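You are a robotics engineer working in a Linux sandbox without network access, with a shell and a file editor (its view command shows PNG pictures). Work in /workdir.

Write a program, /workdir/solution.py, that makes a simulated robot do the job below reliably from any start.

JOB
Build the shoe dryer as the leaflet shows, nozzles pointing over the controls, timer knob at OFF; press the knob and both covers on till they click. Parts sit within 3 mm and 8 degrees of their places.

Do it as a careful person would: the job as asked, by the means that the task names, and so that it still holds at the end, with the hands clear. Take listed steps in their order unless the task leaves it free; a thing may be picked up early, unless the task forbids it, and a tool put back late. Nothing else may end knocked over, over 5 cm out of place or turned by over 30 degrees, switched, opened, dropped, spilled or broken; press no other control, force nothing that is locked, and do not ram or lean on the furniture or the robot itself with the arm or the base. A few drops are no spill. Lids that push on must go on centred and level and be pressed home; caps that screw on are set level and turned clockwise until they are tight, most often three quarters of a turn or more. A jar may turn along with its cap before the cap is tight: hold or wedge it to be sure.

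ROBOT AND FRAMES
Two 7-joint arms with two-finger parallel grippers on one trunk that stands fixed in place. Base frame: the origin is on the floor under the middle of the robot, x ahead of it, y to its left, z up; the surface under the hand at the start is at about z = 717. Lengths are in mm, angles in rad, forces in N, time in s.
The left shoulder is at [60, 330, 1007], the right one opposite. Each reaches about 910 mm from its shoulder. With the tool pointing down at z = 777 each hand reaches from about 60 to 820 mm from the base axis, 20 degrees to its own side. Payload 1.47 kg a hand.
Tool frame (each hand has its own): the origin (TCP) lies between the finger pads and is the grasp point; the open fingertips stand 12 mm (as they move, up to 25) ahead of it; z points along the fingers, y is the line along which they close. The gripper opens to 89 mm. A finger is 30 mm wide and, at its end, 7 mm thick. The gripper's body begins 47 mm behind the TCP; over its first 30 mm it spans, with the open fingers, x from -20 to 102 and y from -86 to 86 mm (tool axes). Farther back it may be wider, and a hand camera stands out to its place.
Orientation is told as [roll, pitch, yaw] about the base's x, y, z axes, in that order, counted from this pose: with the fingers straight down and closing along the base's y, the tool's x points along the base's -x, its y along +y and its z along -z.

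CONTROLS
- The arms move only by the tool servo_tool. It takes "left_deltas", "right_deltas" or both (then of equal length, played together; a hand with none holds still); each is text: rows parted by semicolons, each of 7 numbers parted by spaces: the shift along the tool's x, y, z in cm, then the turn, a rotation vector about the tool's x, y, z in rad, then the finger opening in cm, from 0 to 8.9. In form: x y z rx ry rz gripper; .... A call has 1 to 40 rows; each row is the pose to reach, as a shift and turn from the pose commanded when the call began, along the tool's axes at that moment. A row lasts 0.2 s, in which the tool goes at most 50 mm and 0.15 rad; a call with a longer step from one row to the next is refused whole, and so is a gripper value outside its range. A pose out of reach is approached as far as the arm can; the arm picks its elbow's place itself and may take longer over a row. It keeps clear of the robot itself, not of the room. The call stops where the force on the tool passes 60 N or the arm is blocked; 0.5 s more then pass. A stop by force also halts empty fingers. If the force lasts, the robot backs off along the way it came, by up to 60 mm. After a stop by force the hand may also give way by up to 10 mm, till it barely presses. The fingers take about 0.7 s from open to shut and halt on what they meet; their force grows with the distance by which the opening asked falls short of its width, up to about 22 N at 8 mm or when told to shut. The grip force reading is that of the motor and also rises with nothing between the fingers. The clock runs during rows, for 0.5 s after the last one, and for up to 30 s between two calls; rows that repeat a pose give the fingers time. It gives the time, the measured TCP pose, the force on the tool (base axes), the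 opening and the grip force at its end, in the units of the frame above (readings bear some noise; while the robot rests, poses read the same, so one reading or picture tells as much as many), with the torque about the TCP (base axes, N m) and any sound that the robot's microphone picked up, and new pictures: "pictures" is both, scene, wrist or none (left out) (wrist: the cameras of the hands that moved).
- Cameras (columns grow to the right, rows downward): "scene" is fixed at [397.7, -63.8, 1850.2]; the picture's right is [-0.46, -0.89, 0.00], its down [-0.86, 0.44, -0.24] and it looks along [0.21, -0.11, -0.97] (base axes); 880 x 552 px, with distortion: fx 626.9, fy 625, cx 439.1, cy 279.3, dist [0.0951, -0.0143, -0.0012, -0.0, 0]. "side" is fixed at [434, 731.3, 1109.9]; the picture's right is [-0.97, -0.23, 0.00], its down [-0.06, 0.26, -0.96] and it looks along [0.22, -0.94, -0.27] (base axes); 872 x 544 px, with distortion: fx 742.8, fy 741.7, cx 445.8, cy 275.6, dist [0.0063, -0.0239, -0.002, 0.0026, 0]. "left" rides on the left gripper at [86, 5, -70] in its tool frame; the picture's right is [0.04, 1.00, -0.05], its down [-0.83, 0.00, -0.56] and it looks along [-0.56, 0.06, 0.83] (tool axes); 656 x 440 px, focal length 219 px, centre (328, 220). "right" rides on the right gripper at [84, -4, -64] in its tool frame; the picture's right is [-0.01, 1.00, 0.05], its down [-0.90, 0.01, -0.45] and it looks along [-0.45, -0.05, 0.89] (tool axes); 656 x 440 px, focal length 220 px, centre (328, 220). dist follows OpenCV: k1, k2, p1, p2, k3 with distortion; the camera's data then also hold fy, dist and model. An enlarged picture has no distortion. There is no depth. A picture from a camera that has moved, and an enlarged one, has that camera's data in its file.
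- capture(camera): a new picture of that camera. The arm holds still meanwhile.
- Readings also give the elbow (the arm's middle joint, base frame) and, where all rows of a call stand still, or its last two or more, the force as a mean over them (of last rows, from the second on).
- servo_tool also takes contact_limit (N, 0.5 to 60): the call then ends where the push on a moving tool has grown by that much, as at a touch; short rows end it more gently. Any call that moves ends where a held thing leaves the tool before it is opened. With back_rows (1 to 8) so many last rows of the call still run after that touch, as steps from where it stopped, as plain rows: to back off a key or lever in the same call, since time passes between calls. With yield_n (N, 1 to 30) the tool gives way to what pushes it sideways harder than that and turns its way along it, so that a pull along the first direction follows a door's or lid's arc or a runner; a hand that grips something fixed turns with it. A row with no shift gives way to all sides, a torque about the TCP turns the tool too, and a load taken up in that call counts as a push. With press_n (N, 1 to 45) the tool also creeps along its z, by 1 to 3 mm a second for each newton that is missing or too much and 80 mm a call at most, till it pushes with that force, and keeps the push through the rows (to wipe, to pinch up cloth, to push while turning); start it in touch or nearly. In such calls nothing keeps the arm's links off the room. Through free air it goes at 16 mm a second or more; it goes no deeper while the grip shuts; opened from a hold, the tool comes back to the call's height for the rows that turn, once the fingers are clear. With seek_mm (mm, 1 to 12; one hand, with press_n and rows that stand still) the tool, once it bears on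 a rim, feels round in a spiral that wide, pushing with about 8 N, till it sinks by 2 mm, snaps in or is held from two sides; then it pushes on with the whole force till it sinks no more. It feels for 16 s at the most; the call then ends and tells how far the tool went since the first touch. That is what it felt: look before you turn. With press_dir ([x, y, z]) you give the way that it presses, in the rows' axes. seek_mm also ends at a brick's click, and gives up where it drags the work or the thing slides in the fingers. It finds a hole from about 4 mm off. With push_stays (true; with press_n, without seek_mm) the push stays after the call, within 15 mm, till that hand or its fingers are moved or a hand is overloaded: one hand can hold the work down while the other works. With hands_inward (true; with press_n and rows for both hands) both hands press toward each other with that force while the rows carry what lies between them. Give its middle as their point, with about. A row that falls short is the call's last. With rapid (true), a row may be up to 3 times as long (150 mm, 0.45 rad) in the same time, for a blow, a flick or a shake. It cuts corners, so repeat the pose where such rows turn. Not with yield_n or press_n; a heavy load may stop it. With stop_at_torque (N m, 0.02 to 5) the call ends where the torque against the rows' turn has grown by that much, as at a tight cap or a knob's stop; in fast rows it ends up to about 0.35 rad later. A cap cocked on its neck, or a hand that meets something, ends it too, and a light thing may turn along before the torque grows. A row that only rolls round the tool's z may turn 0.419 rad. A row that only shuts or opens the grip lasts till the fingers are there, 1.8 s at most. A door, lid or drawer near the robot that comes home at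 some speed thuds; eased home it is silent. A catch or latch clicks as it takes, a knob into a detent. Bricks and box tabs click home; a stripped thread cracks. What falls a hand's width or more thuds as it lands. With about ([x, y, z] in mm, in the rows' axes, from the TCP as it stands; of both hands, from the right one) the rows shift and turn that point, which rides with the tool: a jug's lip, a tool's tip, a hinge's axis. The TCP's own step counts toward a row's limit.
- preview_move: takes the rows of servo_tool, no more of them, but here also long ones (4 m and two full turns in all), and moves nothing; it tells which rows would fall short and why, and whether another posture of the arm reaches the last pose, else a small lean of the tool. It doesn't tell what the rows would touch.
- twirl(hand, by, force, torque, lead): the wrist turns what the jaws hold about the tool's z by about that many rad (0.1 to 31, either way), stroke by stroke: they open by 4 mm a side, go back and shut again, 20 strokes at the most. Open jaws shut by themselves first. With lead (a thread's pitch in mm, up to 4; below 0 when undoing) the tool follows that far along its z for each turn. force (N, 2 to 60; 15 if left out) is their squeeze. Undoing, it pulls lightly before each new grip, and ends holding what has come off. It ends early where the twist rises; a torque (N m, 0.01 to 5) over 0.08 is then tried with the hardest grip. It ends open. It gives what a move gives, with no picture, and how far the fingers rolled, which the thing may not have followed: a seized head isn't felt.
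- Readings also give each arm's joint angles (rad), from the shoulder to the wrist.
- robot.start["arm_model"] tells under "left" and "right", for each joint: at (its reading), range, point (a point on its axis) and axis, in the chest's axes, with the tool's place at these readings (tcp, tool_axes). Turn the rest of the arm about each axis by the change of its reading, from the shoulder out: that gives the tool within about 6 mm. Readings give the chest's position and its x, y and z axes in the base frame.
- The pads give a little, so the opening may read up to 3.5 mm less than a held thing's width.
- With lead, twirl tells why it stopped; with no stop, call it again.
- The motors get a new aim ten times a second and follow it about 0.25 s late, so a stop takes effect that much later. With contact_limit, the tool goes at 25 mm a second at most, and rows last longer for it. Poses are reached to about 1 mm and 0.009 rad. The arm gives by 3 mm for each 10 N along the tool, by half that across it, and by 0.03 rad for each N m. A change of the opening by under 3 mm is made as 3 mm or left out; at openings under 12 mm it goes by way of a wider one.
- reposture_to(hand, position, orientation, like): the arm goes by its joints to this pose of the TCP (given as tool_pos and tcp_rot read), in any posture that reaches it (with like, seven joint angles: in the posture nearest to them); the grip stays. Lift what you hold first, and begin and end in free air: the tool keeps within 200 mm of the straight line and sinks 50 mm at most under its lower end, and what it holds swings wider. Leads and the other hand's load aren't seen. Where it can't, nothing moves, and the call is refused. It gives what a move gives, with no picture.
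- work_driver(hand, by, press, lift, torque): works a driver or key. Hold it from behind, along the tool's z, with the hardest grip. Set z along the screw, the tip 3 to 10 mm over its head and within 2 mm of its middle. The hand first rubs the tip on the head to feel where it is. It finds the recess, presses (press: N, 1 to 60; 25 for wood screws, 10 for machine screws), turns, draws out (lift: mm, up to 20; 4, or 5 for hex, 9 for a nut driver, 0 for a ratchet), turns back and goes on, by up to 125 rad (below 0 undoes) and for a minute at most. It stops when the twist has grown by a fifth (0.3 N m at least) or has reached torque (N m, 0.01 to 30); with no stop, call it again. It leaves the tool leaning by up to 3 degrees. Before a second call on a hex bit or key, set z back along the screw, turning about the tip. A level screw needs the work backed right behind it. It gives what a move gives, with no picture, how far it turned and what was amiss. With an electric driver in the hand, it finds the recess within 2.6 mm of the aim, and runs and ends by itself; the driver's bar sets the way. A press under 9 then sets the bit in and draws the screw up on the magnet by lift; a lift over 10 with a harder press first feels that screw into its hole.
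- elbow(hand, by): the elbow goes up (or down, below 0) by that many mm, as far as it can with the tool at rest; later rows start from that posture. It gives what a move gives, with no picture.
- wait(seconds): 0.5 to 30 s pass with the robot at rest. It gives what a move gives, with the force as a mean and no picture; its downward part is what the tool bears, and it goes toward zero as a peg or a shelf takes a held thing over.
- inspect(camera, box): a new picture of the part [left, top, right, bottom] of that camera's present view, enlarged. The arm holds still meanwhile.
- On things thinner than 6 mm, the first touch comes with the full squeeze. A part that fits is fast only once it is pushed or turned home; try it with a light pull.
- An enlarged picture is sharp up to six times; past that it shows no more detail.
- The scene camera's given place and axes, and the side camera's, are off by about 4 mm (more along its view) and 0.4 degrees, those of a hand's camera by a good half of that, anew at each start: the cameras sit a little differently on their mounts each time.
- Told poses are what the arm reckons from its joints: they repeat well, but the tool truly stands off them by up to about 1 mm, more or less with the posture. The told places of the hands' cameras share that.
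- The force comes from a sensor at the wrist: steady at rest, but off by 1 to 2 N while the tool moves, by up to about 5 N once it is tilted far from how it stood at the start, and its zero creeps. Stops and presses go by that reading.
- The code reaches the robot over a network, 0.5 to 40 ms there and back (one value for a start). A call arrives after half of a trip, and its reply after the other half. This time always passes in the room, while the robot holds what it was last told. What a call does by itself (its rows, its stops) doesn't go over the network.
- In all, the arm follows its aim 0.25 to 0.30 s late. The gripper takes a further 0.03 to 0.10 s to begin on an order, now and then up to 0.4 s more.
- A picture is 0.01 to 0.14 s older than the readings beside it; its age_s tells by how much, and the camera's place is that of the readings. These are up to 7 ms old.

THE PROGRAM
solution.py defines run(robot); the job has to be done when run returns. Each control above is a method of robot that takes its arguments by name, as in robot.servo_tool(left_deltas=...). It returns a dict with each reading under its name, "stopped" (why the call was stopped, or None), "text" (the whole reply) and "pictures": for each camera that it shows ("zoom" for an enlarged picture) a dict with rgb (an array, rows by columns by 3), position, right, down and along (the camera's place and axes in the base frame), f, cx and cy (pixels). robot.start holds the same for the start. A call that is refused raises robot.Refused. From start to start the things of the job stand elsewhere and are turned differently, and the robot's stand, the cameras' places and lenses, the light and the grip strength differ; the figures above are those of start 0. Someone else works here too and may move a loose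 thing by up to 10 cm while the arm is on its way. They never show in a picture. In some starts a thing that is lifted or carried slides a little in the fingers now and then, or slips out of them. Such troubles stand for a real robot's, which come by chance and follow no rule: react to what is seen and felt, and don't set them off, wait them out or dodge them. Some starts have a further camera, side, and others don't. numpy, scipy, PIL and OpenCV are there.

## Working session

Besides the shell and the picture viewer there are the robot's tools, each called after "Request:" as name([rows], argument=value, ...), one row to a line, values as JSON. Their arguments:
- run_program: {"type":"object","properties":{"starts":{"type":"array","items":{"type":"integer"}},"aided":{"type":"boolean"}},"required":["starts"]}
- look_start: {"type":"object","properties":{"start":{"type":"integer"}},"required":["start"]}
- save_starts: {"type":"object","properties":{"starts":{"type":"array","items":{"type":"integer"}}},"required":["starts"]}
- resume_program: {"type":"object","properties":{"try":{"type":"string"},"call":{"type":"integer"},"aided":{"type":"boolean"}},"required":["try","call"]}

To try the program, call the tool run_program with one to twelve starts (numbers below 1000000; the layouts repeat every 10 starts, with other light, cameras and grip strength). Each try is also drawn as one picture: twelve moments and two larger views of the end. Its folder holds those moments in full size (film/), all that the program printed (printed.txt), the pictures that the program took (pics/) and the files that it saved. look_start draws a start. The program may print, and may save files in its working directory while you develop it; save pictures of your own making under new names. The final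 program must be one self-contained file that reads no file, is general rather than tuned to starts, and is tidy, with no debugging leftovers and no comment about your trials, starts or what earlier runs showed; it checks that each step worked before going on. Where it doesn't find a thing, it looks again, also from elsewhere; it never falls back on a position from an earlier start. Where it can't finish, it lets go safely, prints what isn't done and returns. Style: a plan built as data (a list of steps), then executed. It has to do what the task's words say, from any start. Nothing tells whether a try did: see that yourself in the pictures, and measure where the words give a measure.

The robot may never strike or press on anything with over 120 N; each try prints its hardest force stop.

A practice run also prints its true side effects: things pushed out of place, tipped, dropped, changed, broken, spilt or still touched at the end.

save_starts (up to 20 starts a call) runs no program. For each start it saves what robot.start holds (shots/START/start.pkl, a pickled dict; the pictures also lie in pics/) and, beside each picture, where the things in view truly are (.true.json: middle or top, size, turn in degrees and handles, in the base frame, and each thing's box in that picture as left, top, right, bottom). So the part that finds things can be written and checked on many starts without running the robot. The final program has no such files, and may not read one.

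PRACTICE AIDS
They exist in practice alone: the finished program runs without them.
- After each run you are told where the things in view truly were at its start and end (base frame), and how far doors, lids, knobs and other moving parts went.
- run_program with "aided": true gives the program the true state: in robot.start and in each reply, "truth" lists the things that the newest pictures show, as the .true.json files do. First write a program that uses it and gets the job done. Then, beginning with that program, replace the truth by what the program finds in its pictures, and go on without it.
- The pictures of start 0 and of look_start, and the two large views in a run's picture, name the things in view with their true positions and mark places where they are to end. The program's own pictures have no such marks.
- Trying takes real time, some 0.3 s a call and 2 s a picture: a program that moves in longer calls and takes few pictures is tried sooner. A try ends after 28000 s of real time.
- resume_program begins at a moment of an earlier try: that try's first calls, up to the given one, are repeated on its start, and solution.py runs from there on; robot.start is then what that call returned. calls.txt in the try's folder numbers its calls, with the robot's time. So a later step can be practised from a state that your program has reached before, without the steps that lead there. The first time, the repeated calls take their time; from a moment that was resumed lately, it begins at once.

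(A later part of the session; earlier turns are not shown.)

```bash
cd /workdir && cat src/f_scene.py src/g_search.py
```

```text
# ======================================================================================
# The view from above: the board and the dryer's base
# ======================================================================================

def hues(rgb, white):
    """Redness, blueness and lightness of each pixel, as logarithms against this white."""
    r, g, b = np.moveaxis(np.log((rgb + 4.0) / (np.asarray(white, np.float32) + 4.0)), -1, 0)
    return r - g, b - g, (r + g + b) / 3


def disc(diameter):
    size = 2 * int(diameter / 2) + 1
    return cv2.getStructuringElement(cv2.MORPH_ELLIPSE, (size, size))


def largest_patch(mask, what):
    count, labels, stats, _ = cv2.connectedComponentsWithStats(mask.astype(np.uint8))
    if count < 2:
        raise Trouble(f"the {what} is not in sight")
    return labels == 1 + np.argmax(stats[1:, cv2.CC_STAT_AREA])


def pixels_of(mask):
    return np.argwhere(mask)[:, ::-1]


def outline_mask(view, points):
    """The pixels inside the convex outline of these points."""
    mask = np.zeros(view.size[::-1], np.uint8)
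    outline = cv2.convexHull(np.clip(view.project(points), -2e4, 2e4).round().astype(np.int32))
    return cv2.fillConvexPoly(mask, outline, 1).astype(bool)


@dataclass
class Slab:
    """A level rectangle: its pose, with x along it and y away from the robot, and its half sizes."""
    pose: np.ndarray
    half: np.ndarray

    @classmethod
    def over(cls, points):
        """The rectangle that these evenly spread points of a level plane fill best."""
        def sides(angle):
            found, sharpness = [], 0.0
            for values in (points @ rot(Z * angle))[:, :2].T:
                counts, bins = np.histogram(values, np.arange(values.min() - 12, values.max() + 12))
                counts = ndimage.gaussian_filter1d(counts.astype(float), 2.0)
                found.append(bins[np.flatnonzero(counts > 0.3 * counts.max())[[0, -1]]] + 0.5)
                sharpness += np.sum(np.diff(counts) ** 2)
            return sharpness, np.array(found)

        angle = heading(np.linalg.eigh(np.cov(points[:, :2].T))[1][:, 1])
        for step in (0.025, 0.003):
            angle = max(angle + step * np.arange(-8, 9), key=lambda a: sides(a)[0])
        angle += np.pi * (rot(Z * angle)[:, 1] @ points.mean(0) < 0)
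        found = sides(angle)[1]
        return cls(spin(angle) @ pose([*found.mean(1), points[0, 2]]), np.ptp(found, axis=1) / 2)

    @property
    def z(self):
        return self.pose[2, 3]

    def corners(self, margin=0.0, height=0.0):
        return apply(self.pose, oblong(*2 * (self.half + margin), height))

    def beyond(self, points):
        """How far these points lie outside the rectangle, along it and across it."""
        return np.abs(apply(inv(self.pose), points)[..., :2]) - self.half

    def distance(self, points):
        """How far these points are from the block under the rectangle; below 0 inside it."""
        outside = np.concatenate([self.beyond(points), points[..., 2:] - self.z], -1)
        return length(np.maximum(outside, 0)) + np.minimum(outside.max(-1), 0)


def find_board(view, z):
    rgb = cv2.GaussianBlur(view.rgb.astype(np.float32), (0, 0), 0.8)
    red, blue, _ = hues(rgb, np.median(rgb, (0, 1)))
    warm = largest_patch((red - blue > 0.3) & (blue < -0.1), "board")
    wood = np.hypot(red - np.median(red[warm]), blue - np.median(blue[warm])) < 0.4 * np.median((red - blue)[warm])
    whole = largest_patch(cv2.morphologyEx(wood.astype(np.uint8), cv2.MORPH_CLOSE, disc(9)), "board")
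    return Slab.over(view.on_level(pixels_of(wood & whole), z))


def find_base(photo, board, shape):
    """The base is the large white patch on the board; its edges tell which way round it stands."""
    rgb = photo.blurred(0.8)
    red, blue, light = hues(rgb, np.median(rgb, (0, 1)))
    over_board = outline_mask(photo, board.corners(25, BASE_HEIGHT))
    plain = over_board & (np.hypot(red, blue) < 0.2)
    white = ndimage.binary_fill_holes(plain & (light > np.percentile(light[plain], 85) - 0.25))
    grain = photo.grain(board.pose[:3, 3])
    patch = largest_patch(cv2.morphologyEx(white.astype(np.uint8), cv2.MORPH_OPEN, disc(40 / grain)), "base")
    top = Slab.over(photo.on_level(pixels_of(patch), board.z + BASE_HEIGHT))
    fits = [fit_shape(shape, top.pose @ spin(angle) @ pose(Y * aside), [photo], spring(30, (0.1, 0.1, 10)),
                      reaches=(9, 6, 4, 4, 3, 2)) for angle in (0, np.pi) for aside in (0, 7)]
    best = max(fits, key=lambda fit: fit.support)
    if best.support < 0.5:
        raise Trouble("the base is not in sight")
    log('base in scene', [round(f.support, 2) for f in fits], show(best.pose))  #DEV
    return pose(photo.on_level(photo.project(best.pose[:3, 3]), top.z), best.pose[:3, :3])


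def mosaic(robot, camera, lens, points, zoom):
    """One enlarged picture of the region round these points, put together from several."""
    wanted = outline_mask(lens, points)
    left, top, width, height = cv2.boundingRect(wanted.astype(np.uint8))
    counts = np.ceil(np.array([width, height]) / (lens.size / zoom - 8)).astype(int)
    matrix = np.diag([zoom * lens.f, zoom * lens.f, 1.0])
    matrix[:2, 2] = zoom * (lens.centre - [left, top])
    size = (int(zoom * width), int(zoom * height))
    whole, weights = np.zeros((*size[::-1], 3), np.float32), np.full(size[::-1], 1e-6, np.float32)
    columns = np.linspace(left, left + width, counts[0] + 1).astype(int)
    rows = np.linspace(top, top + height, counts[1] + 1).astype(int)
    for (x0, x1), (y0, y1) in itertools.product(zip(columns, columns[1:]), zip(rows, rows[1:])):
        if wanted[y0:y1, x0:x1].mean() > 0.02:
            frame = np.clip([x0 - 4, y0 - 4, x1 + 4, y1 + 4], 0, np.tile(lens.size, 2))
            tile = View(robot.inspect(camera=camera, box=frame.tolist())["pictures"]["zoom"])
            own = np.array([[tile.f, 0, tile.centre[0]], [0, tile.f, tile.centre[1]], [0, 0, 1]])
            warp = matrix @ lens.told[:3, :3].T @ tile.told[:3, :3] @ inv(own)
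            inward = np.minimum.outer(*(np.minimum(np.arange(n), np.arange(n)[::-1]) for n in tile.size[::-1]))
            weight = cv2.warpPerspective(inward.astype(np.float32), warp, size)
            whole += weight[..., None] * cv2.warpPerspective(tile.rgb, warp, size, flags=cv2.INTER_CUBIC)
            weights += weight
    right, down, along, position = lens.told[:3].T
    return {"rgb": whole / weights[..., None] + 0.5, "covered": weights[..., None] > 1,
            "position": position, "right": right, "down": down, "along": along,
            "f": matrix[0, 0], "cx": matrix[0, 2] + 0.5, "cy": matrix[1, 2] + 0.5}


# ======================================================================================
# Several views together: the cameras' true places, and what stands round the work
# ======================================================================================

SCENE_ERRORS = (3, 3, 6, 0.005, 0.005, 0.005)           # standard errors of the told poses: shifts, then turns
MOUNT_ERRORS = (2, 2, 4, 0.003, 0.003, 0.003)
ARM_ERRORS = (0.35, 0.35, 0.35, 0.0006, 0.0006, 0.0006)


def locate_base(photo, shape, guess):
    """The base as one roughly known camera sees it."""
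    best = Fit(guess, 0.0, 0.0, np.inf)
    coarse, loose = photo.crop(apply(guess, shape.corners), 60, 1.0), spring(25, 2)
    for offset in sorted(itertools.product((0, 18, -18), repeat=3), key=length):
        if coarse is not None and best.support < 0.8:
            rough = fit_shape(shape, shifted(guess, offset), [coarse], loose, reaches=(12, 9, 6, 4, 2.5))
            best = max(best, fit_shape(shape, rough.pose, [photo], loose, reaches=(2.5, 1.5, 1, 0.7, 0.7)),
                       key=lambda fit: fit.support)
    return best


def calibrate(sightings, guess):
    """The base's pose, the kit's scale and each camera's correction, from (camera, photo, fit) triples."""
    marks = np.vstack([oblong(250, 110, 0), [(*at, SPIGOT_HEIGHT) for at in SPIGOTS]])
    cameras = ("scene", *HANDS)
    seen = [unit(photo.local(apply(fit.pose, marks))) for _, photo, fit in sightings]
    errors = np.array([SCENE_ERRORS] + 2 * [MOUNT_ERRORS] + [np.multiply(ARM_ERRORS, s[0] in HANDS) for s in sightings])

    def unpack(x):
        changes = [pose(step[:3], rot(step[3:])) for step in x[5:].reshape(-1, 6) * errors]
        return shifted(guess, x[:3]) @ spin(x[3] / 100), 1 + x[4] / 100, dict(zip(cameras, changes)), changes[3:]

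    def misses(x):
        base, scale, corrections, slips = unpack(x)
        found = [np.cross(apply(inv(photo.told @ corrections[camera] @ slip) @ base, scale * marks), rays).ravel()
                 / np.hypot(0.1, 0.4 * fit.doubt) for (camera, photo, fit), rays, slip in zip(sightings, seen, slips)]
        return np.r_[np.concatenate(found), x[5:]]

    solution = least_squares(misses, np.zeros(5 + errors.size), loss="soft_l1", f_scale=2.0)
    log('calibrated', solution.x[:5].round(3).tolist(), 'rms', solution.fun.std(), (solution.x[5:].reshape(-1, 6) * errors * [1, 1, 1, 57, 57, 57])[:3].ravel().round(1))  #DEV
    log('   per view', (solution.fun[:24 * len(seen)].reshape(-1, 24).std(1)).round(1), solution.x[23:].reshape(-1, 6).std(1).round(1))  #DEV
    return unpack(solution.x)[:3]


def edge_points(photo, neighbours):
    """Points in space of the edges in a picture, found again in pictures from a little aside."""
    def free_image(view):
        image = view.blurred(0.8).copy()
        hand = np.zeros(view.size[::-1], np.uint8)
        for shape, T in view.screens:
            for triangle in np.clip(view.project(apply(T, shape.triangles)), -2e4, 2e4):
                cv2.fillConvexPoly(hand, triangle.astype(np.int32), 1)
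        image[cv2.dilate(hand, disc(9)) > 0] = np.nan
        return np.log(image + 12)

    grid = np.array(list(itertools.product((-2, 0, 2), repeat=2)))

    def patches(image, pixels):
        values = cv2.remap(image, (pixels[:, None] + grid).astype(np.float32), None, cv2.INTER_LINEAR,
                           borderValue=[np.nan] * 3)
        mean = values.mean(1, keepdims=True)
        return (values - 0.6 * mean - 0.3 * mean.mean(2, keepdims=True)).reshape(len(pixels), -1), values.std(1).mean(1)

    image = free_image(photo)
    dx, dy = (np.nan_to_num(250 * cv2.Sobel(image, -1, *order)).astype(np.int16) for order in ((1, 0), (0, 1)))
    pixels = pixels_of(cv2.Canny(dx, dy, 45, 90, L2gradient=True))
    pixels = pixels[thin_out(pixels, 2)][:30000]
    if not len(pixels):
        return np.zeros((0, 3))
    own, contrast = patches(image, pixels)
    rays = photo.rays(pixels)
    rays /= (rays @ photo.pose[:3, 2])[:, None]
    nearness = np.linspace(1 / 3000, 1 / 130, 130)
    costs = np.empty((len(nearness), len(neighbours), len(pixels)), np.float32)
    for k, view in enumerate(neighbours):
        image = free_image(view)
        for n, near in enumerate(nearness):
            costs[n, k] = np.abs(patches(image, view.project(photo.eye + rays / near))[0] - own).mean(1)
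    count = np.isfinite(costs).sum(1)
    costs = np.where(count >= 2, np.nansum(costs, 1) / np.maximum(count, 1), 9.0)
    best = costs.argmin(0)
    rival = np.where(np.abs(np.arange(len(nearness))[:, None] - best) > 3, costs, 9.0).min(0)
    sure = (costs.min(0) < 0.45 * contrast) & (rival > 1.6 * costs.min(0) + 0.004)
    return photo.eye + rays[sure] / nearness[best[sure], None]


def clusters_of(points, reach=14.0, least=25):
    """The larger groups of points that lie close together."""
    pairs = cKDTree(points).query_pairs(reach, output_type="ndarray")
    links = sparse.coo_matrix((np.ones(len(pairs)), pairs.T), shape=(len(points),) * 2)
    labels = sparse.csgraph.connected_components(links, directed=False)[1]
    return [points[labels == label] for label in np.flatnonzero(np.bincount(labels) >= least)]


def sheet_among(points):
    """Those of the points that lie on the best plane through them."""
    a, b, c = np.random.default_rng(0).choice(points, (3, 200))
    normals = unit(np.cross(b - a, c - a))
    on_plane = (np.abs(points @ normals.T - np.sum(a * normals, 1)) < 7) & (length(normals) > 0.5)
    return points[on_plane[:, on_plane.sum(0).argmax()]]


# ======================================================================================
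# Finding parts in a picture
# ======================================================================================

EDGE_DIRECTIONS = 8
CELL = 1.5      # grid of the search


class Palette:
    """Tells the kit's colours apart for one camera, judged by the white base and the wooden board."""

    def __init__(self, photos, deck, board):
        def usual(points):
            pixels = [(photo, photo.project(points[photo.open_to(points)]).astype(int)) for photo in photos]
            return np.median(np.vstack([photo.rgb[at[:, 1], at[:, 0]] for photo, at in pixels]), 0)

        spread = np.array(list(itertools.product(np.linspace(-0.9, 0.9, 40), np.linspace(-0.9, 0.9, 20), [0])))
        bare = apply(board.pose, spread * [*board.half, 0])
        self.white = usual(apply(deck.pose, spread * [*deck.half, 0]))
        self.wood = hues(usual(bare[deck.beyond(bare).max(1) > 25]), self.white)

    def masks(self, rgb):
        red, blue, light = hues(rgb, self.white)
        warmth = (red - blue) / (self.wood[0] - self.wood[1])
        masks = {"red": red > self.wood[0] + 0.2, "blue": blue - red > 0.5, "green": (red < -0.1) & (blue < -0.06)}
        plain = (warmth < 0.4) & ~np.any(list(masks.values()), 0)
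        return masks | {"wood": (warmth > 0.5) & (red < self.wood[0] + 0.3), "grey": plain,
                        "black": plain & (light < self.wood[2] - 0.2), "white": plain & (light > -0.25)}


def from_above(photo, region, grain):
    """The picture as the same camera would take it looking straight down on this level region."""
    flat = copy.copy(photo)
    flat.pose = pose(photo.eye, region.pose[:3, :3] * [1, -1, -1])
    flat.f = (photo.eye[2] - region.z) / grain
    flat.size = 2 * np.ceil(region.half / grain).astype(int)
    flat.centre = flat.size / 2 - flat.local(region.pose[:3, 3])[:2] / grain
    before, after = (np.array([[v.f, 0, v.centre[0]], [0, v.f, v.centre[1]], [0, 0, 1]]) for v in (photo, flat))
    warp = after @ flat.pose[:3, :3].T @ photo.pose[:3, :3] @ inv(before)
    flat.rgb = cv2.warpPerspective(photo.rgb, warp, tuple(flat.size), borderMode=cv2.BORDER_REPLICATE)
    flat._blurred = {}
    return flat


def silhouette(view, shape, T):
    mask = np.zeros(view.size[::-1], np.uint8)
    triangles = apply(T, shape.triangles)
    for triangle in np.clip(view.project(triangles[(view.local(triangles)[..., 2] > 1).any(1)]), -2e4, 2e4):
        cv2.fillConvexPoly(mask, triangle.round().astype(np.int32), 1)
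    return mask.astype(bool)


def credit(bench, kind, fit, photo):
    """How far a find is to be believed: by its edges, its colour, how much of it shows, and earlier looks."""
    points = apply(fit.pose, kind.shape.skin[::2])
    showing = photo.open_to(points, bench.bodies())
    if not showing.any():
        return 0.0
    at = photo.project(points[showing]).round().astype(int)
    coloured = photo.palette.masks(photo.blurred(0.8)[at[:, 1], at[:, 0]])[kind.colour].mean()
    refuted = sum(kind is other and length(points.mean(0) - place) < 20 for other, place in bench.phantoms)
    return fit.support * min(1, coloured + 0.3) * min(1, showing.mean() + (0.35 if kind.grips else 0.7)) - 0.08 * refuted


def overlap(body, other):
    """The share of one body's skin that lies on or in the other."""
    (shape, T), (other_shape, other_T) = body, other
    into = inv(other_T) @ T
    if length(apply(into, shape.middle) - other_shape.middle) > shape.radius + other_shape.radius:
        return 0.0
    points = apply(into, shape.skin[::3])
    distance, nearest = cKDTree(other_shape.skin).query(points, k=3)
    depth = np.sum((other_shape.skin[nearest] - points[:, None]) * other_shape.skin_normals[nearest], 2)
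    alike = np.sum(shape.skin_normals[::3] @ into[:3, :3].T * other_shape.skin_normals[nearest[:, 0]], 1) > 0.5
    return np.mean((depth.min(1) > 1.5) | (alike & (distance[:, 0] < 4)))


class Search:
    """Tries a kind's outlines all over a region of one picture."""

    def __init__(self, bench, photo, region):
        self.bench, self.region = bench, region
        fine = from_above(photo, region, CELL / 2)
        self.view = from_above(photo, region, CELL)
        self.view.centre, self.view.size = fine.centre / 2, fine.size // 2
        image = fine.blurred(0.8)
        masks = photo.palette.masks(image)
        hidden = ~photo.shows(photo.project(fine.on_level(np.indices(fine.size).T, region.z)))
        hidden |= ~fine.rgb.any(2)
        for screen in photo.screens + bench.screens:
            hidden |= silhouette(fine, *screen)
        for thing in bench.known():
            hidden |= silhouette(fine, *thing.body) & masks[thing.kind.colour]
        hidden = cv2.dilate(hidden.astype(np.uint8), disc(5)).astype(bool)
        tones = np.log(image + 18) @ OPPONENT.T
        dx, dy = (cv2.Sobel(tones, -1, *order, scale=0.2) for order in ((1, 0), (0, 1)))
        angles = np.arange(EDGE_DIRECTIONS) * np.pi / EDGE_DIRECTIONS
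        rises = [length(dy * np.float32(np.cos(a)) - dx * np.float32(np.sin(a))) for a in angles]
        self.edges = []
        for k, rise in enumerate(rises):
            strength = np.maximum(rise - 1.5 * rises[k - EDGE_DIRECTIONS // 2], 0) * ~hidden
            clearness = cv2.GaussianBlur(cv2.dilate(strength ** 2 / (strength ** 2 + 0.05 ** 2), disc(5)), (0, 0), 1)
            self.edges.append(clearness[::2, ::2])
        self.edges, self.hidden = np.array(self.edges), hidden[::2, ::2]
        self.masks = {colour: (mask & ~hidden)[::2, ::2].astype(np.float32) for colour, mask in masks.items()}

    def guesses(self, kind, rests):
        """Poses at which the kind may lie, the likeliest first."""
        shape, view, coloured = kind.shape, self.view, self.masks[kind.colour]
        layers = np.maximum([*(self.edges - 0.4 * self.edges.mean(0)), coloured], 0.45 * self.hidden).astype(np.float32)
        span = int(1.6 * shape.radius / CELL)
        lively = self.edges.max(0) * cv2.dilate(coloured, disc(3))
        cells = pixels_of((cv2.blur(coloured, (span, span)) > 0.06) & (cv2.blur(lively, (span, span)) > 0.05))
        spots = view.on_level(cells, self.region.z)
        found = []
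        for rest in rests:
            height = apply(rest, shape.corners)[:, 2].max()
            patch = np.clip(7 * (view.eye[2] - self.region.z) / height, 25, 160)
            patches = np.unique(np.floor(spots[:, :2] / patch), axis=0, return_inverse=True)[1].ravel()
            for number in np.unique(patches):
                here, middle = cells[patches == number], spots[patches == number].mean(0)
                for yaw in self.yaws(kind, rest):
                    T = pose(middle) @ spin(yaw) @ rest
                    scores = self.scores(layers, shape, T, here - view.project(middle))
                    for _ in range(2):
                        best = scores.argmax()
                        found.append((scores[best], shifted(T, view.on_level(here[best], self.region.z) - middle)))
                        scores = scores * (length(here - here[best]) > 25 / CELL)
        guesses = []
        for score, T in sorted(found, key=lambda item: -item[0])[:300]:
            T = self.bench.laid(shape, T, view.eye)
            rivals = [other for other in guesses if length(apply(other, shape.middle) - apply(T, shape.middle)) < 18]
            if score > 0.3 and len(rivals) < 3 and all(gap(T, other)[1] > 0.4 for other in rivals):
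                guesses.append(T)
        return guesses

    def yaws(self, kind, rest):
        upright = abs(rest[2, 2]) > 0.99
        period = 2 * np.pi / (kind.turns if upright or "tube" in kind.name else 1)
        if not kind.grips:
            return heading(self.bench.board.pose[:, 0]) + np.array([0, np.pi / 2])
        reach = length(apply(rest, kind.shape.corners)[:, :2]).max()
        return np.linspace(0, period, int(np.ceil(period / max(6 / reach, 0.15) - 0.3)), endpoint=False)

    def scores(self, layers, shape, T, shifts):
        index, trust = shape.lines_seen(apply(inv(T), self.view.eye))
        index = index[np.searchsorted(np.cumsum(trust), np.linspace(0, 0.999, 70) * trust.sum())]
        points = apply(T, np.vstack([shape.points[index], shape.skin[:30]]))
        pixels = self.view.project(points)
        along = self.view.project(points[:70] + shape.tangents[index] @ T[:3, :3].T) - pixels[:70]
        layer = np.r_[np.round(heading(along.T) * EDGE_DIRECTIONS / np.pi) % EDGE_DIRECTIONS, [EDGE_DIRECTIONS] * 30]
        steps = np.array([1, layers.shape[2]])
        offsets = np.round(pixels + shifts[0]) @ steps + layer * layers[0].size
        values = layers.take(offsets.astype(int)[:, None] + (np.round(shifts - shifts[0]) @ steps).astype(int), mode="clip")
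        return values[:70].mean(0) * np.minimum(values[70:].mean(0) + 0.2, 1)


def rest_spring(shift=8.0, lift=4.0, tilt=10.0, yaw=20.0):
    return spring((shift, shift, lift), (tilt, tilt, yaw))


def fit_part(kind, T, photos, others, stiffness=None, reaches=(4, 3, 2, 1.5, 1, 0.7)):
    """Fits a part in these photos; a round one is also turned till its slot or mark fits."""
    shape, stiffness = kind.shape, rest_spring() if stiffness is None else stiffness
    crops = [crop for photo in photos if (crop := photo.crop(apply(T, shape.corners), 12 + 2 * reaches[0], 0.2))]
    others = [(s, P) for s, P in others if length(apply(P, s.middle) - T[:3, 3]) < s.radius + 200]
    fit = fit_shape(shape, T, crops, stiffness, others, reaches)
    if kind.is_round and kind.turns <= 2 and fit.support < 0.9:
        turns = np.arange(0, 2 * np.pi / kind.turns, 0.2)
        supports = [marks_support(shape, fit.pose @ spin(angle), crops, others) for angle in turns]
        if max(supports) > supports[0] + 5:
            best = fit.pose @ spin(turns[np.argmax(supports)])
            fit = max(fit, fit_shape(shape, best, crops, stiffness, others, (2, 1.5, 1, 0.7)), key=lambda f: f.support)
    return fit


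def marks_support(shape, T, photos, others):
    """How much length of those lines of a round part that move as it turns lies on edges."""
    moving = np.abs(np.sum(unit(shape.points * [1, 1, 0]) * shape.tangents, 1)) > 0.2
    lines = [photo.lines_of(shape, T, others) for photo in photos]
    share, seen = edge_support(shape, T, photos, [(index[moving[index]], trust[moving[index]]) for index, trust in lines], 1.2)
    return share * seen * (seen > 15)


def fit_from_around(kind, T, photos, others, stiffness):
    """Like fit_part, but also from starts a little aside, as one edge is easily taken for the next."""
    best = Fit(T, -1.0, 0.0, np.inf)
    for offset in sorted(itertools.product((0, 3.5, -3.5), (0, 3.5, -3.5), [0]), key=length):
        if best.support < 0.85:
            fit = fit_part(kind, shifted(T, offset), photos, others, stiffness)
            best = fit if fit.support > best.support + 0.02 else best
    return best


def fit_at_rest(bench, kind, T, photo, but=(), fitter=fit_part):
    """One camera tells height and tilt poorly, so those of T are kept unless others fit clearly better."""
    others = bench.bodies(but)
    fit = fitter(kind, T, [photo], others, rest_spring(lift=0.2, tilt=0.3, yaw=20 if kind.grips else 1))
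    if kind.grips and fit.support < 0.88:
        free = fit_part(kind, T, [photo], others)
        if free.support > fit.support + 0.05:
            sight = photo.eye - free.pose[:3, 3]
            fit, fit.pose = free, shifted(free.pose, sight * bench.sunk(kind.shape, free.pose) / sight[2])
    return fit


def find_missing(bench, photo, region, things, least=0.0):
    """Looks in this region of the photo for those of the things whose place is not known."""
    search = None
    kinds = list(dict.fromkeys(thing.kind for thing in things))
    for unusual, kind in itertools.product((False, True), kinds):
        missing = [thing for thing in things if thing.kind is kind and thing.pose is None]
        if not missing or (unusual and not kind.grips):
            continue
        search = search or Search(bench, photo, region)
        guesses = (T for T in search.guesses(kind, kind.rests[:None if unusual else len(kind.usual)])
                   if bench.has_room_for(kind, T))
        fits = [fit_at_rest(bench, kind, T, photo) for T in itertools.islice(guesses, 4 * len(missing) + 4)]
        credits = [credit(bench, kind, fit, photo) - 0.05 * (not kind.lies_as_usual(fit.pose)) for fit in fits]
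        enough = max(least, 0.7 if not unusual else 0.62 if kind.colour == "grey" else 0.53)
        for belief, fit in sorted(zip(credits, fits), key=lambda pair: -pair[0]):
            if belief > 0.45 and bench.has_room_for(kind, fit.pose) and kind.grips and (unusual or not missing or belief < 0.75): log('     found', kind.name, unusual, len(missing), belief, fit.support, fit.seen, show(fit.pose))  #DEV
            if missing and belief > enough and bench.has_room_for(kind, fit.pose):
                missing.pop().pose, search = fit.pose, None
```

```bash
cd /workdir && cat src/h_room.py src/i_steps.py
```

```text
# ======================================================================================
# What stands where, and the ways between
# ======================================================================================

class Bench:
    """What is known of the work place."""

    def __init__(self, arms, board):
        self.arms, self.board = arms, board
        self.things, self.base = [], None
        self.screens = []                       # (shape, pose) of what hides parts but is none
        self.clutter = np.zeros((0, 3))         # points on things that are no part of the job
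        self.open_ends = np.zeros(2, bool)      # whether the room was seen to go on beyond each end of the board
        self.phantoms = []                      # (kind, place) where a closer look showed nothing
        (long, wide), ahead = board.half, board.pose
        self.unexplored = [Slab(ahead @ pose(place), np.array(half)) for *place, half in [
            (0, 0, 170, (long + 300, wide + 60)), (0, wide + 230, 300, (long + 300, 200)),
            (long + 170, 0, 320, (150, wide + 20)), (-long - 170, 0, 320, (150, wide + 20))]]

    @property
    def table(self):
        return self.board.z - BOARD_THICKNESS

    @property
    def deck(self):
        return Slab(self.base.pose, BASE_SIZE * self.base.kind.scale / 2)

    def laid(self, shape, T, eye):
        """From a rest on the board's plane to the true one on the same line of sight.

        That may be on the base, on the table, or tipped over the board's edge.
        """
        middle, corners = apply(T, shape.middle), apply(T, shape.corners)
        if self.deck.beyond(middle).max() < 0:
            T = shifted(T, Z * (self.deck.z - self.board.z))
        elif (beyond := self.board.beyond(middle)).max() > 0:
            outward = self.board.pose[:3, beyond.argmax()]
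            outward = outward * np.sign(outward @ (middle - self.board.pose[:3, 3]))
            edge = np.r_[middle[:2], self.board.z] - beyond.max() * outward
            foot = (corners[corners[:, 2] < self.board.z + 1] - edge) @ outward
            tipped = turned(T, np.cross(Z, outward) * BOARD_THICKNESS / max(foot.max(), 15), edge)
            T = tipped if foot.min() < -1 else shifted(T, -Z * BOARD_THICKNESS)
        now = apply(T, shape.middle)
        return shifted(T, eye + (middle - eye) * (now - eye)[2] / (middle - eye)[2] - now)

    def above_floor(self, points):
        """How far points are from the table, the board and the base's body."""
        free = np.minimum(points[..., 2] - self.table, self.board.distance(points))
        if self.base:
            scale = self.base.kind.scale
            in_well = scale * WELL_WIDTH / 2 - length(apply(inv(self.base.pose), points)[..., :2] - np.multiply(WELL, scale))
            free = np.minimum(free, np.maximum(self.deck.distance(points), in_well))
        return free

    def sunk(self, shape, T):
        """How deep a shape at this pose reaches into the board or the table."""
        corners = apply(T, shape.corners)
        return -np.minimum(corners[:, 2] - self.table, self.board.distance(corners)).min(initial=0)

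    def known(self, but=()):
        return [thing for thing in self.things if thing.pose is not None and thing not in but]

    def bodies(self, but=()):
        return [thing.body for thing in self.known(but)]

    def loose(self):
        return [thing for thing in self.things if thing.kind.grips and not thing.fitted]

    def move_base(self, T):
        """The base has been pushed; what stands on it has gone along."""
        change, deck = T @ inv(self.base.pose), self.deck
        for thing in self.known():
            if thing.fitted or deck.beyond(thing.middle).max() < 0:
                thing.pose = change @ thing.pose

    def has_room_for(self, kind, T):
        middle = apply(T, kind.shape.middle)
        if not kind.grips and (self.board.beyond(middle).max() > -10 or any(
                length((thing.middle - middle)[:2]) < 18 for thing in self.known() if thing.kind.name != "nozzle")):
            return False
        return all(overlap((kind.shape, T), body) < 0.25 for body in self.bodies())

    def note_leaflet(self, points):
        """The largest upright sheet among these points hides what its pictures would be taken for."""
        along = apply(inv(self.board.pose), points)[:, 0]
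        self.open_ends = np.array([np.sum(sign * along > self.board.half[0] + 600) > 300 for sign in (-1, 1)])
        clusters = clusters_of(self.raised(points))
        if clusters and np.ptp((sheet := sheet_among(max(clusters, key=len)))[:, 2]) > 150:
            self.screens = [(Shape([hull(sheet)], spacing=0), np.eye(4))]

    def raised(self, points):
        height, beyond = points[:, 2] - self.table, self.board.beyond(points).max(1)
        points = points[(height > np.where(beyond > 15, 16, 40)) & (height < 500) & (beyond < 400)]
        return points[thin_out(points, 4.0)]

    def note_clutter(self, points):
        """What stands up from the table and is no known thing has to be kept clear of, down to the table."""
        points = self.raised(points)
        known = cKDTree(np.vstack([apply(T, shape.cloud) for shape, T in self.bodies()]))
        skins = []
        for cluster in clusters_of(points[known.query(points)[0] > 16], reach=20, least=40):
            solid = Shape([hull(np.vstack([cluster, cluster * [1, 1, 0] + Z * self.table]))], spacing=0)
            skins.append(solid.scatter(10.0)[0])
            log('clutter', len(cluster), apply(inv(self.board.pose), cluster).min(0).round(), apply(inv(self.board.pose), cluster).max(0).round())  #DEV
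        self.clutter, self.unexplored = np.vstack([np.zeros((0, 3)), *skins]), []


class Room:
    """What one arm has to keep clear of."""

    def __init__(self, bench, arm, but=()):
        self.bench, self.arm = bench, arm
        points = np.vstack([np.zeros((0, 3))] + [apply(T, shape.cloud) for shape, T in bench.bodies(but)])
        other = next(a for a in bench.arms if a is not arm)
        centres, radii = other.balls(other.home[None], 30)
        clouds = [(points[bench.above_floor(points) > 1], 0), (bench.clutter, 12), (centres[0, radii > 10], 55)]
        self.trees = [(cKDTree(cloud, balanced_tree=False), margin) for cloud, margin in clouds if len(cloud)]
        self.along = bench.board.pose[:3, 0]
        centres, radii = arm.balls(arm.home[None], 30)
        free = [(centres[0] @ self.along, radii + 30), (bench.board.corners() @ self.along, 150)]
        free += [(thing.middle @ self.along, 85) for thing in bench.known()]
        self.walls = np.array([min(np.min(at - room) for at, room in free), max(np.max(at + room) for at, room in free)])
        self.walls += bench.open_ends * [-200, 200]

    def clearance(self, centres, radii, enough=14.0):
        """The free space round each ball, up to enough; the floor is left out."""
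        radii = np.broadcast_to(radii, centres.shape[:-1])
        along = centres @ self.along
        free = np.min([along - self.walls[0], self.walls[1] - along,
                       *(slab.distance(centres) for slab in self.bench.unexplored)], 0)
        for tree, margin in self.trees:
            near = length(np.clip(centres, tree.mins, tree.maxes) - centres) < radii + margin + enough
            for group in (near & (radii <= 15), near & (radii > 15)):
                if group.any():
                    found = tree.query(centres[group], distance_upper_bound=radii[group].max() + margin + enough)[0]
                    free[group] = np.minimum(free[group], found - margin)
        return np.minimum(free - radii, enough)

    def freedom(self, poses, opening, load=None):
        """The least free space round the hand at each pose. The load is points in the tool frame."""
        centres, radii = self.arm.balls(poses, opening)
        if load is not None:
            carried = np.einsum("nij,pj->npi", poses[:, :3, :3], load) + poses[:, None, :3, 3]
            centres, radii = np.hstack([centres, carried]), np.r_[radii, np.ones(len(load))]
        return np.minimum(self.clearance(centres, radii), self.bench.above_floor(centres) - radii).min(1)

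    def route(self, start, goal, opening, load=None):
        """Tool poses along a low, clear way; None if there is none."""
        ends = np.array([start[:3, 3], goal[:3, 3]])
        inward = unit((self.arm.shoulder - ends) * [1, 1, 0])
        spare = np.maximum(length((ends - self.arm.shoulder)[:, :2]) - 560, 0)
        at_ends = np.minimum(self.freedom(np.array([start, goal]), opening, load), 3) - 4
        detours = sorted(itertools.product((0, 25, 50, 80, 115, 155, 200, 260), (0, 35, 80, 140, 220)),
                         key=lambda detour: detour[0] + 0.7 * detour[1])
        tight = None
        for rise, pull in detours:
            stops = [start, *(shifted(end, way * min(pull, most) + Z * max(0, ends[:, 2].min() + rise - end[2, 3]))
                              for end, way, most in zip((start, goal), inward, spare)), goal]
            for laps in (0, 1, -1):
                legs = [leg for leg in zip(stops, stops[1:], (0, 2 * np.pi * laps, 0))
                        if leg[0] is stops[1] or gap(*leg[:2])[0] > 0.01]
                poses = np.vstack([stroke(A, B, 14, 0.1, extra) for A, B, extra in legs])
                if np.isinf(self.arm.strain(poses, leeway=1.0)[2:]).any():
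                    continue
                needed = np.min(at_ends + 0.25 * length(poses[:, None, :3, 3] - ends), 1)
                for part in (slice(1, None, 4), slice(None)):
                    free = self.freedom(poses[part], opening, load)
                    margin = free[free < needed[part]].min(initial=np.inf)
                    if margin < (12 if tight else 4):
                        break
                else:
                    tight = [T for A, B, extra in legs for T in stroke(A, B, extra_yaw=extra)]
                    if margin >= 12:
                        return tight
                break
        return tight

    def viewpoints(self, target, distances, sight, opening, bonus):
        """Free tool poses from which the hand's camera sees the target, the best first.

        The sight is the line of sight in the tool frame; the bonus rates lines of sight and rotations.
        """
        arm = self.arm
        azimuth = heading(target - arm.shoulder)
        leans = [np.zeros(3)] + [-angle * rot(Z * (azimuth + aside))[:, 1]
                                 for angle in (0.3, 0.6, 0.85) for aside in (-1.6, -0.8, 0, 0.8, 1.6)]
        turns = np.array([rot(lean) @ rot(Z * yaw) @ TOOL_DOWN for lean in leans for yaw in np.arange(12) * np.pi / 6])
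        away = np.repeat(distances, len(turns))
        poses = np.tile(np.eye(4), (len(away), 1, 1))
        poses[:, :3, :3] = turns = np.tile(turns, (len(distances), 1, 1))
        sights = turns @ sight
        poses[:, :3, 3] = target - away[:, None] * sights - turns @ arm.mount[:3, 3]
        cost = arm.strain(poses) + away / 150 + 0.3 * np.abs(arm.posture(poses)["roll"]) - bonus(sights, turns)
        bodies = [(shape, inv(T)) for shape, T in self.bench.bodies() if length(apply(T, shape.middle) - target) > 20]
        for k in np.argsort(cost)[:np.isfinite(cost).sum()]:
            eye, near = target - away[k] * sights[k], target - 15 * sights[k]
            if self.freedom(poses[k:k + 1], opening)[0] >= 13 and not any(
                    shape.hides(apply(back, eye), apply(back, [near]))[0] for shape, back in bodies):
                yield poses[k]


def travel(bench, arm, goal, opening=None):
    """Takes the tool to the goal by a clear way, with the other arm at rest."""
    if goal is not arm.home:
        rest(bench, [other for other in bench.arms if other is not arm])
    cloud = arm.load and arm.load.kind.shape.cloud
    load = apply(arm.load_pose, cloud[thin_out(cloud, 6.0)]) if arm.load else None
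    way = Room(bench, arm, (arm.load,)).route(arm.aim, goal, arm.opening if opening is None else opening, load)
    if stop := arm.cruise(way, opening) if way else "there is no clear way":
        raise Trouble(f"the {arm.side} hand did not get there: {stop}")


def rest(bench, arms):
    for arm in arms:
        if gap(arm.pose, arm.home)[0] > 15:
            travel(bench, arm, arm.home, 30)


# ======================================================================================
# The leaflet's steps
# ======================================================================================

@dataclass(eq=False)
class Step:
    picture: int            # the leaflet's number; steps of one picture may be done in any order
    part: str
    place: tuple            # of the part's foot, in the base's frame
    depth: float            # how far it goes into or over what takes it
    clicks: bool = False
    thing: Thing = None     # the part that sits there

    @property
    def done(self):
        return self.thing is not None and self.thing.fitted

    def seat(self, base):
        return base.pose @ pose(np.multiply(self.place, base.kind.scale))


def leaflet_steps():
    tubes = list(zip(["long tube", "long tube", "short tube", "short tube"], SPIGOTS))
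    lowest_first = [tubes[k] for k in (2, 3, 1, 0)]
    return [
        Step(2, "cedar block", (*POCKET, -POCKET_DEPTH), POCKET_DEPTH),
        Step(2, "fan wheel", (*WELL, -WELL_DEPTH), WELL_DEPTH),
        Step(3, "air filter", (*WELL, -FILTER_PLUG), FILTER_PLUG),
        Step(4, "timer knob", (*SHAFT, 0), 10, clicks=True),
        Step(4, "cedar cover", (*POCKET, 0), 13, clicks=True),
        Step(4, "intake cover", (*WELL, 0), 12, clicks=True),
        *(Step(5, "drip cup", (*at, 0), SPIGOT_HEIGHT) for at in (SPIGOTS[k] for k in (2, 1, 3, 0))),
        *(Step(6, name, (*at, CUP_FLOOR), SPIGOT_HEIGHT - CUP_FLOOR) for name, at in lowest_first),
        *(Step(7, "nozzle", (*at, CUP_FLOOR + TUBE_LENGTH[name] - NOZZLE_PLUG), NOZZLE_PLUG) for name, at in lowest_first),
    ]
```

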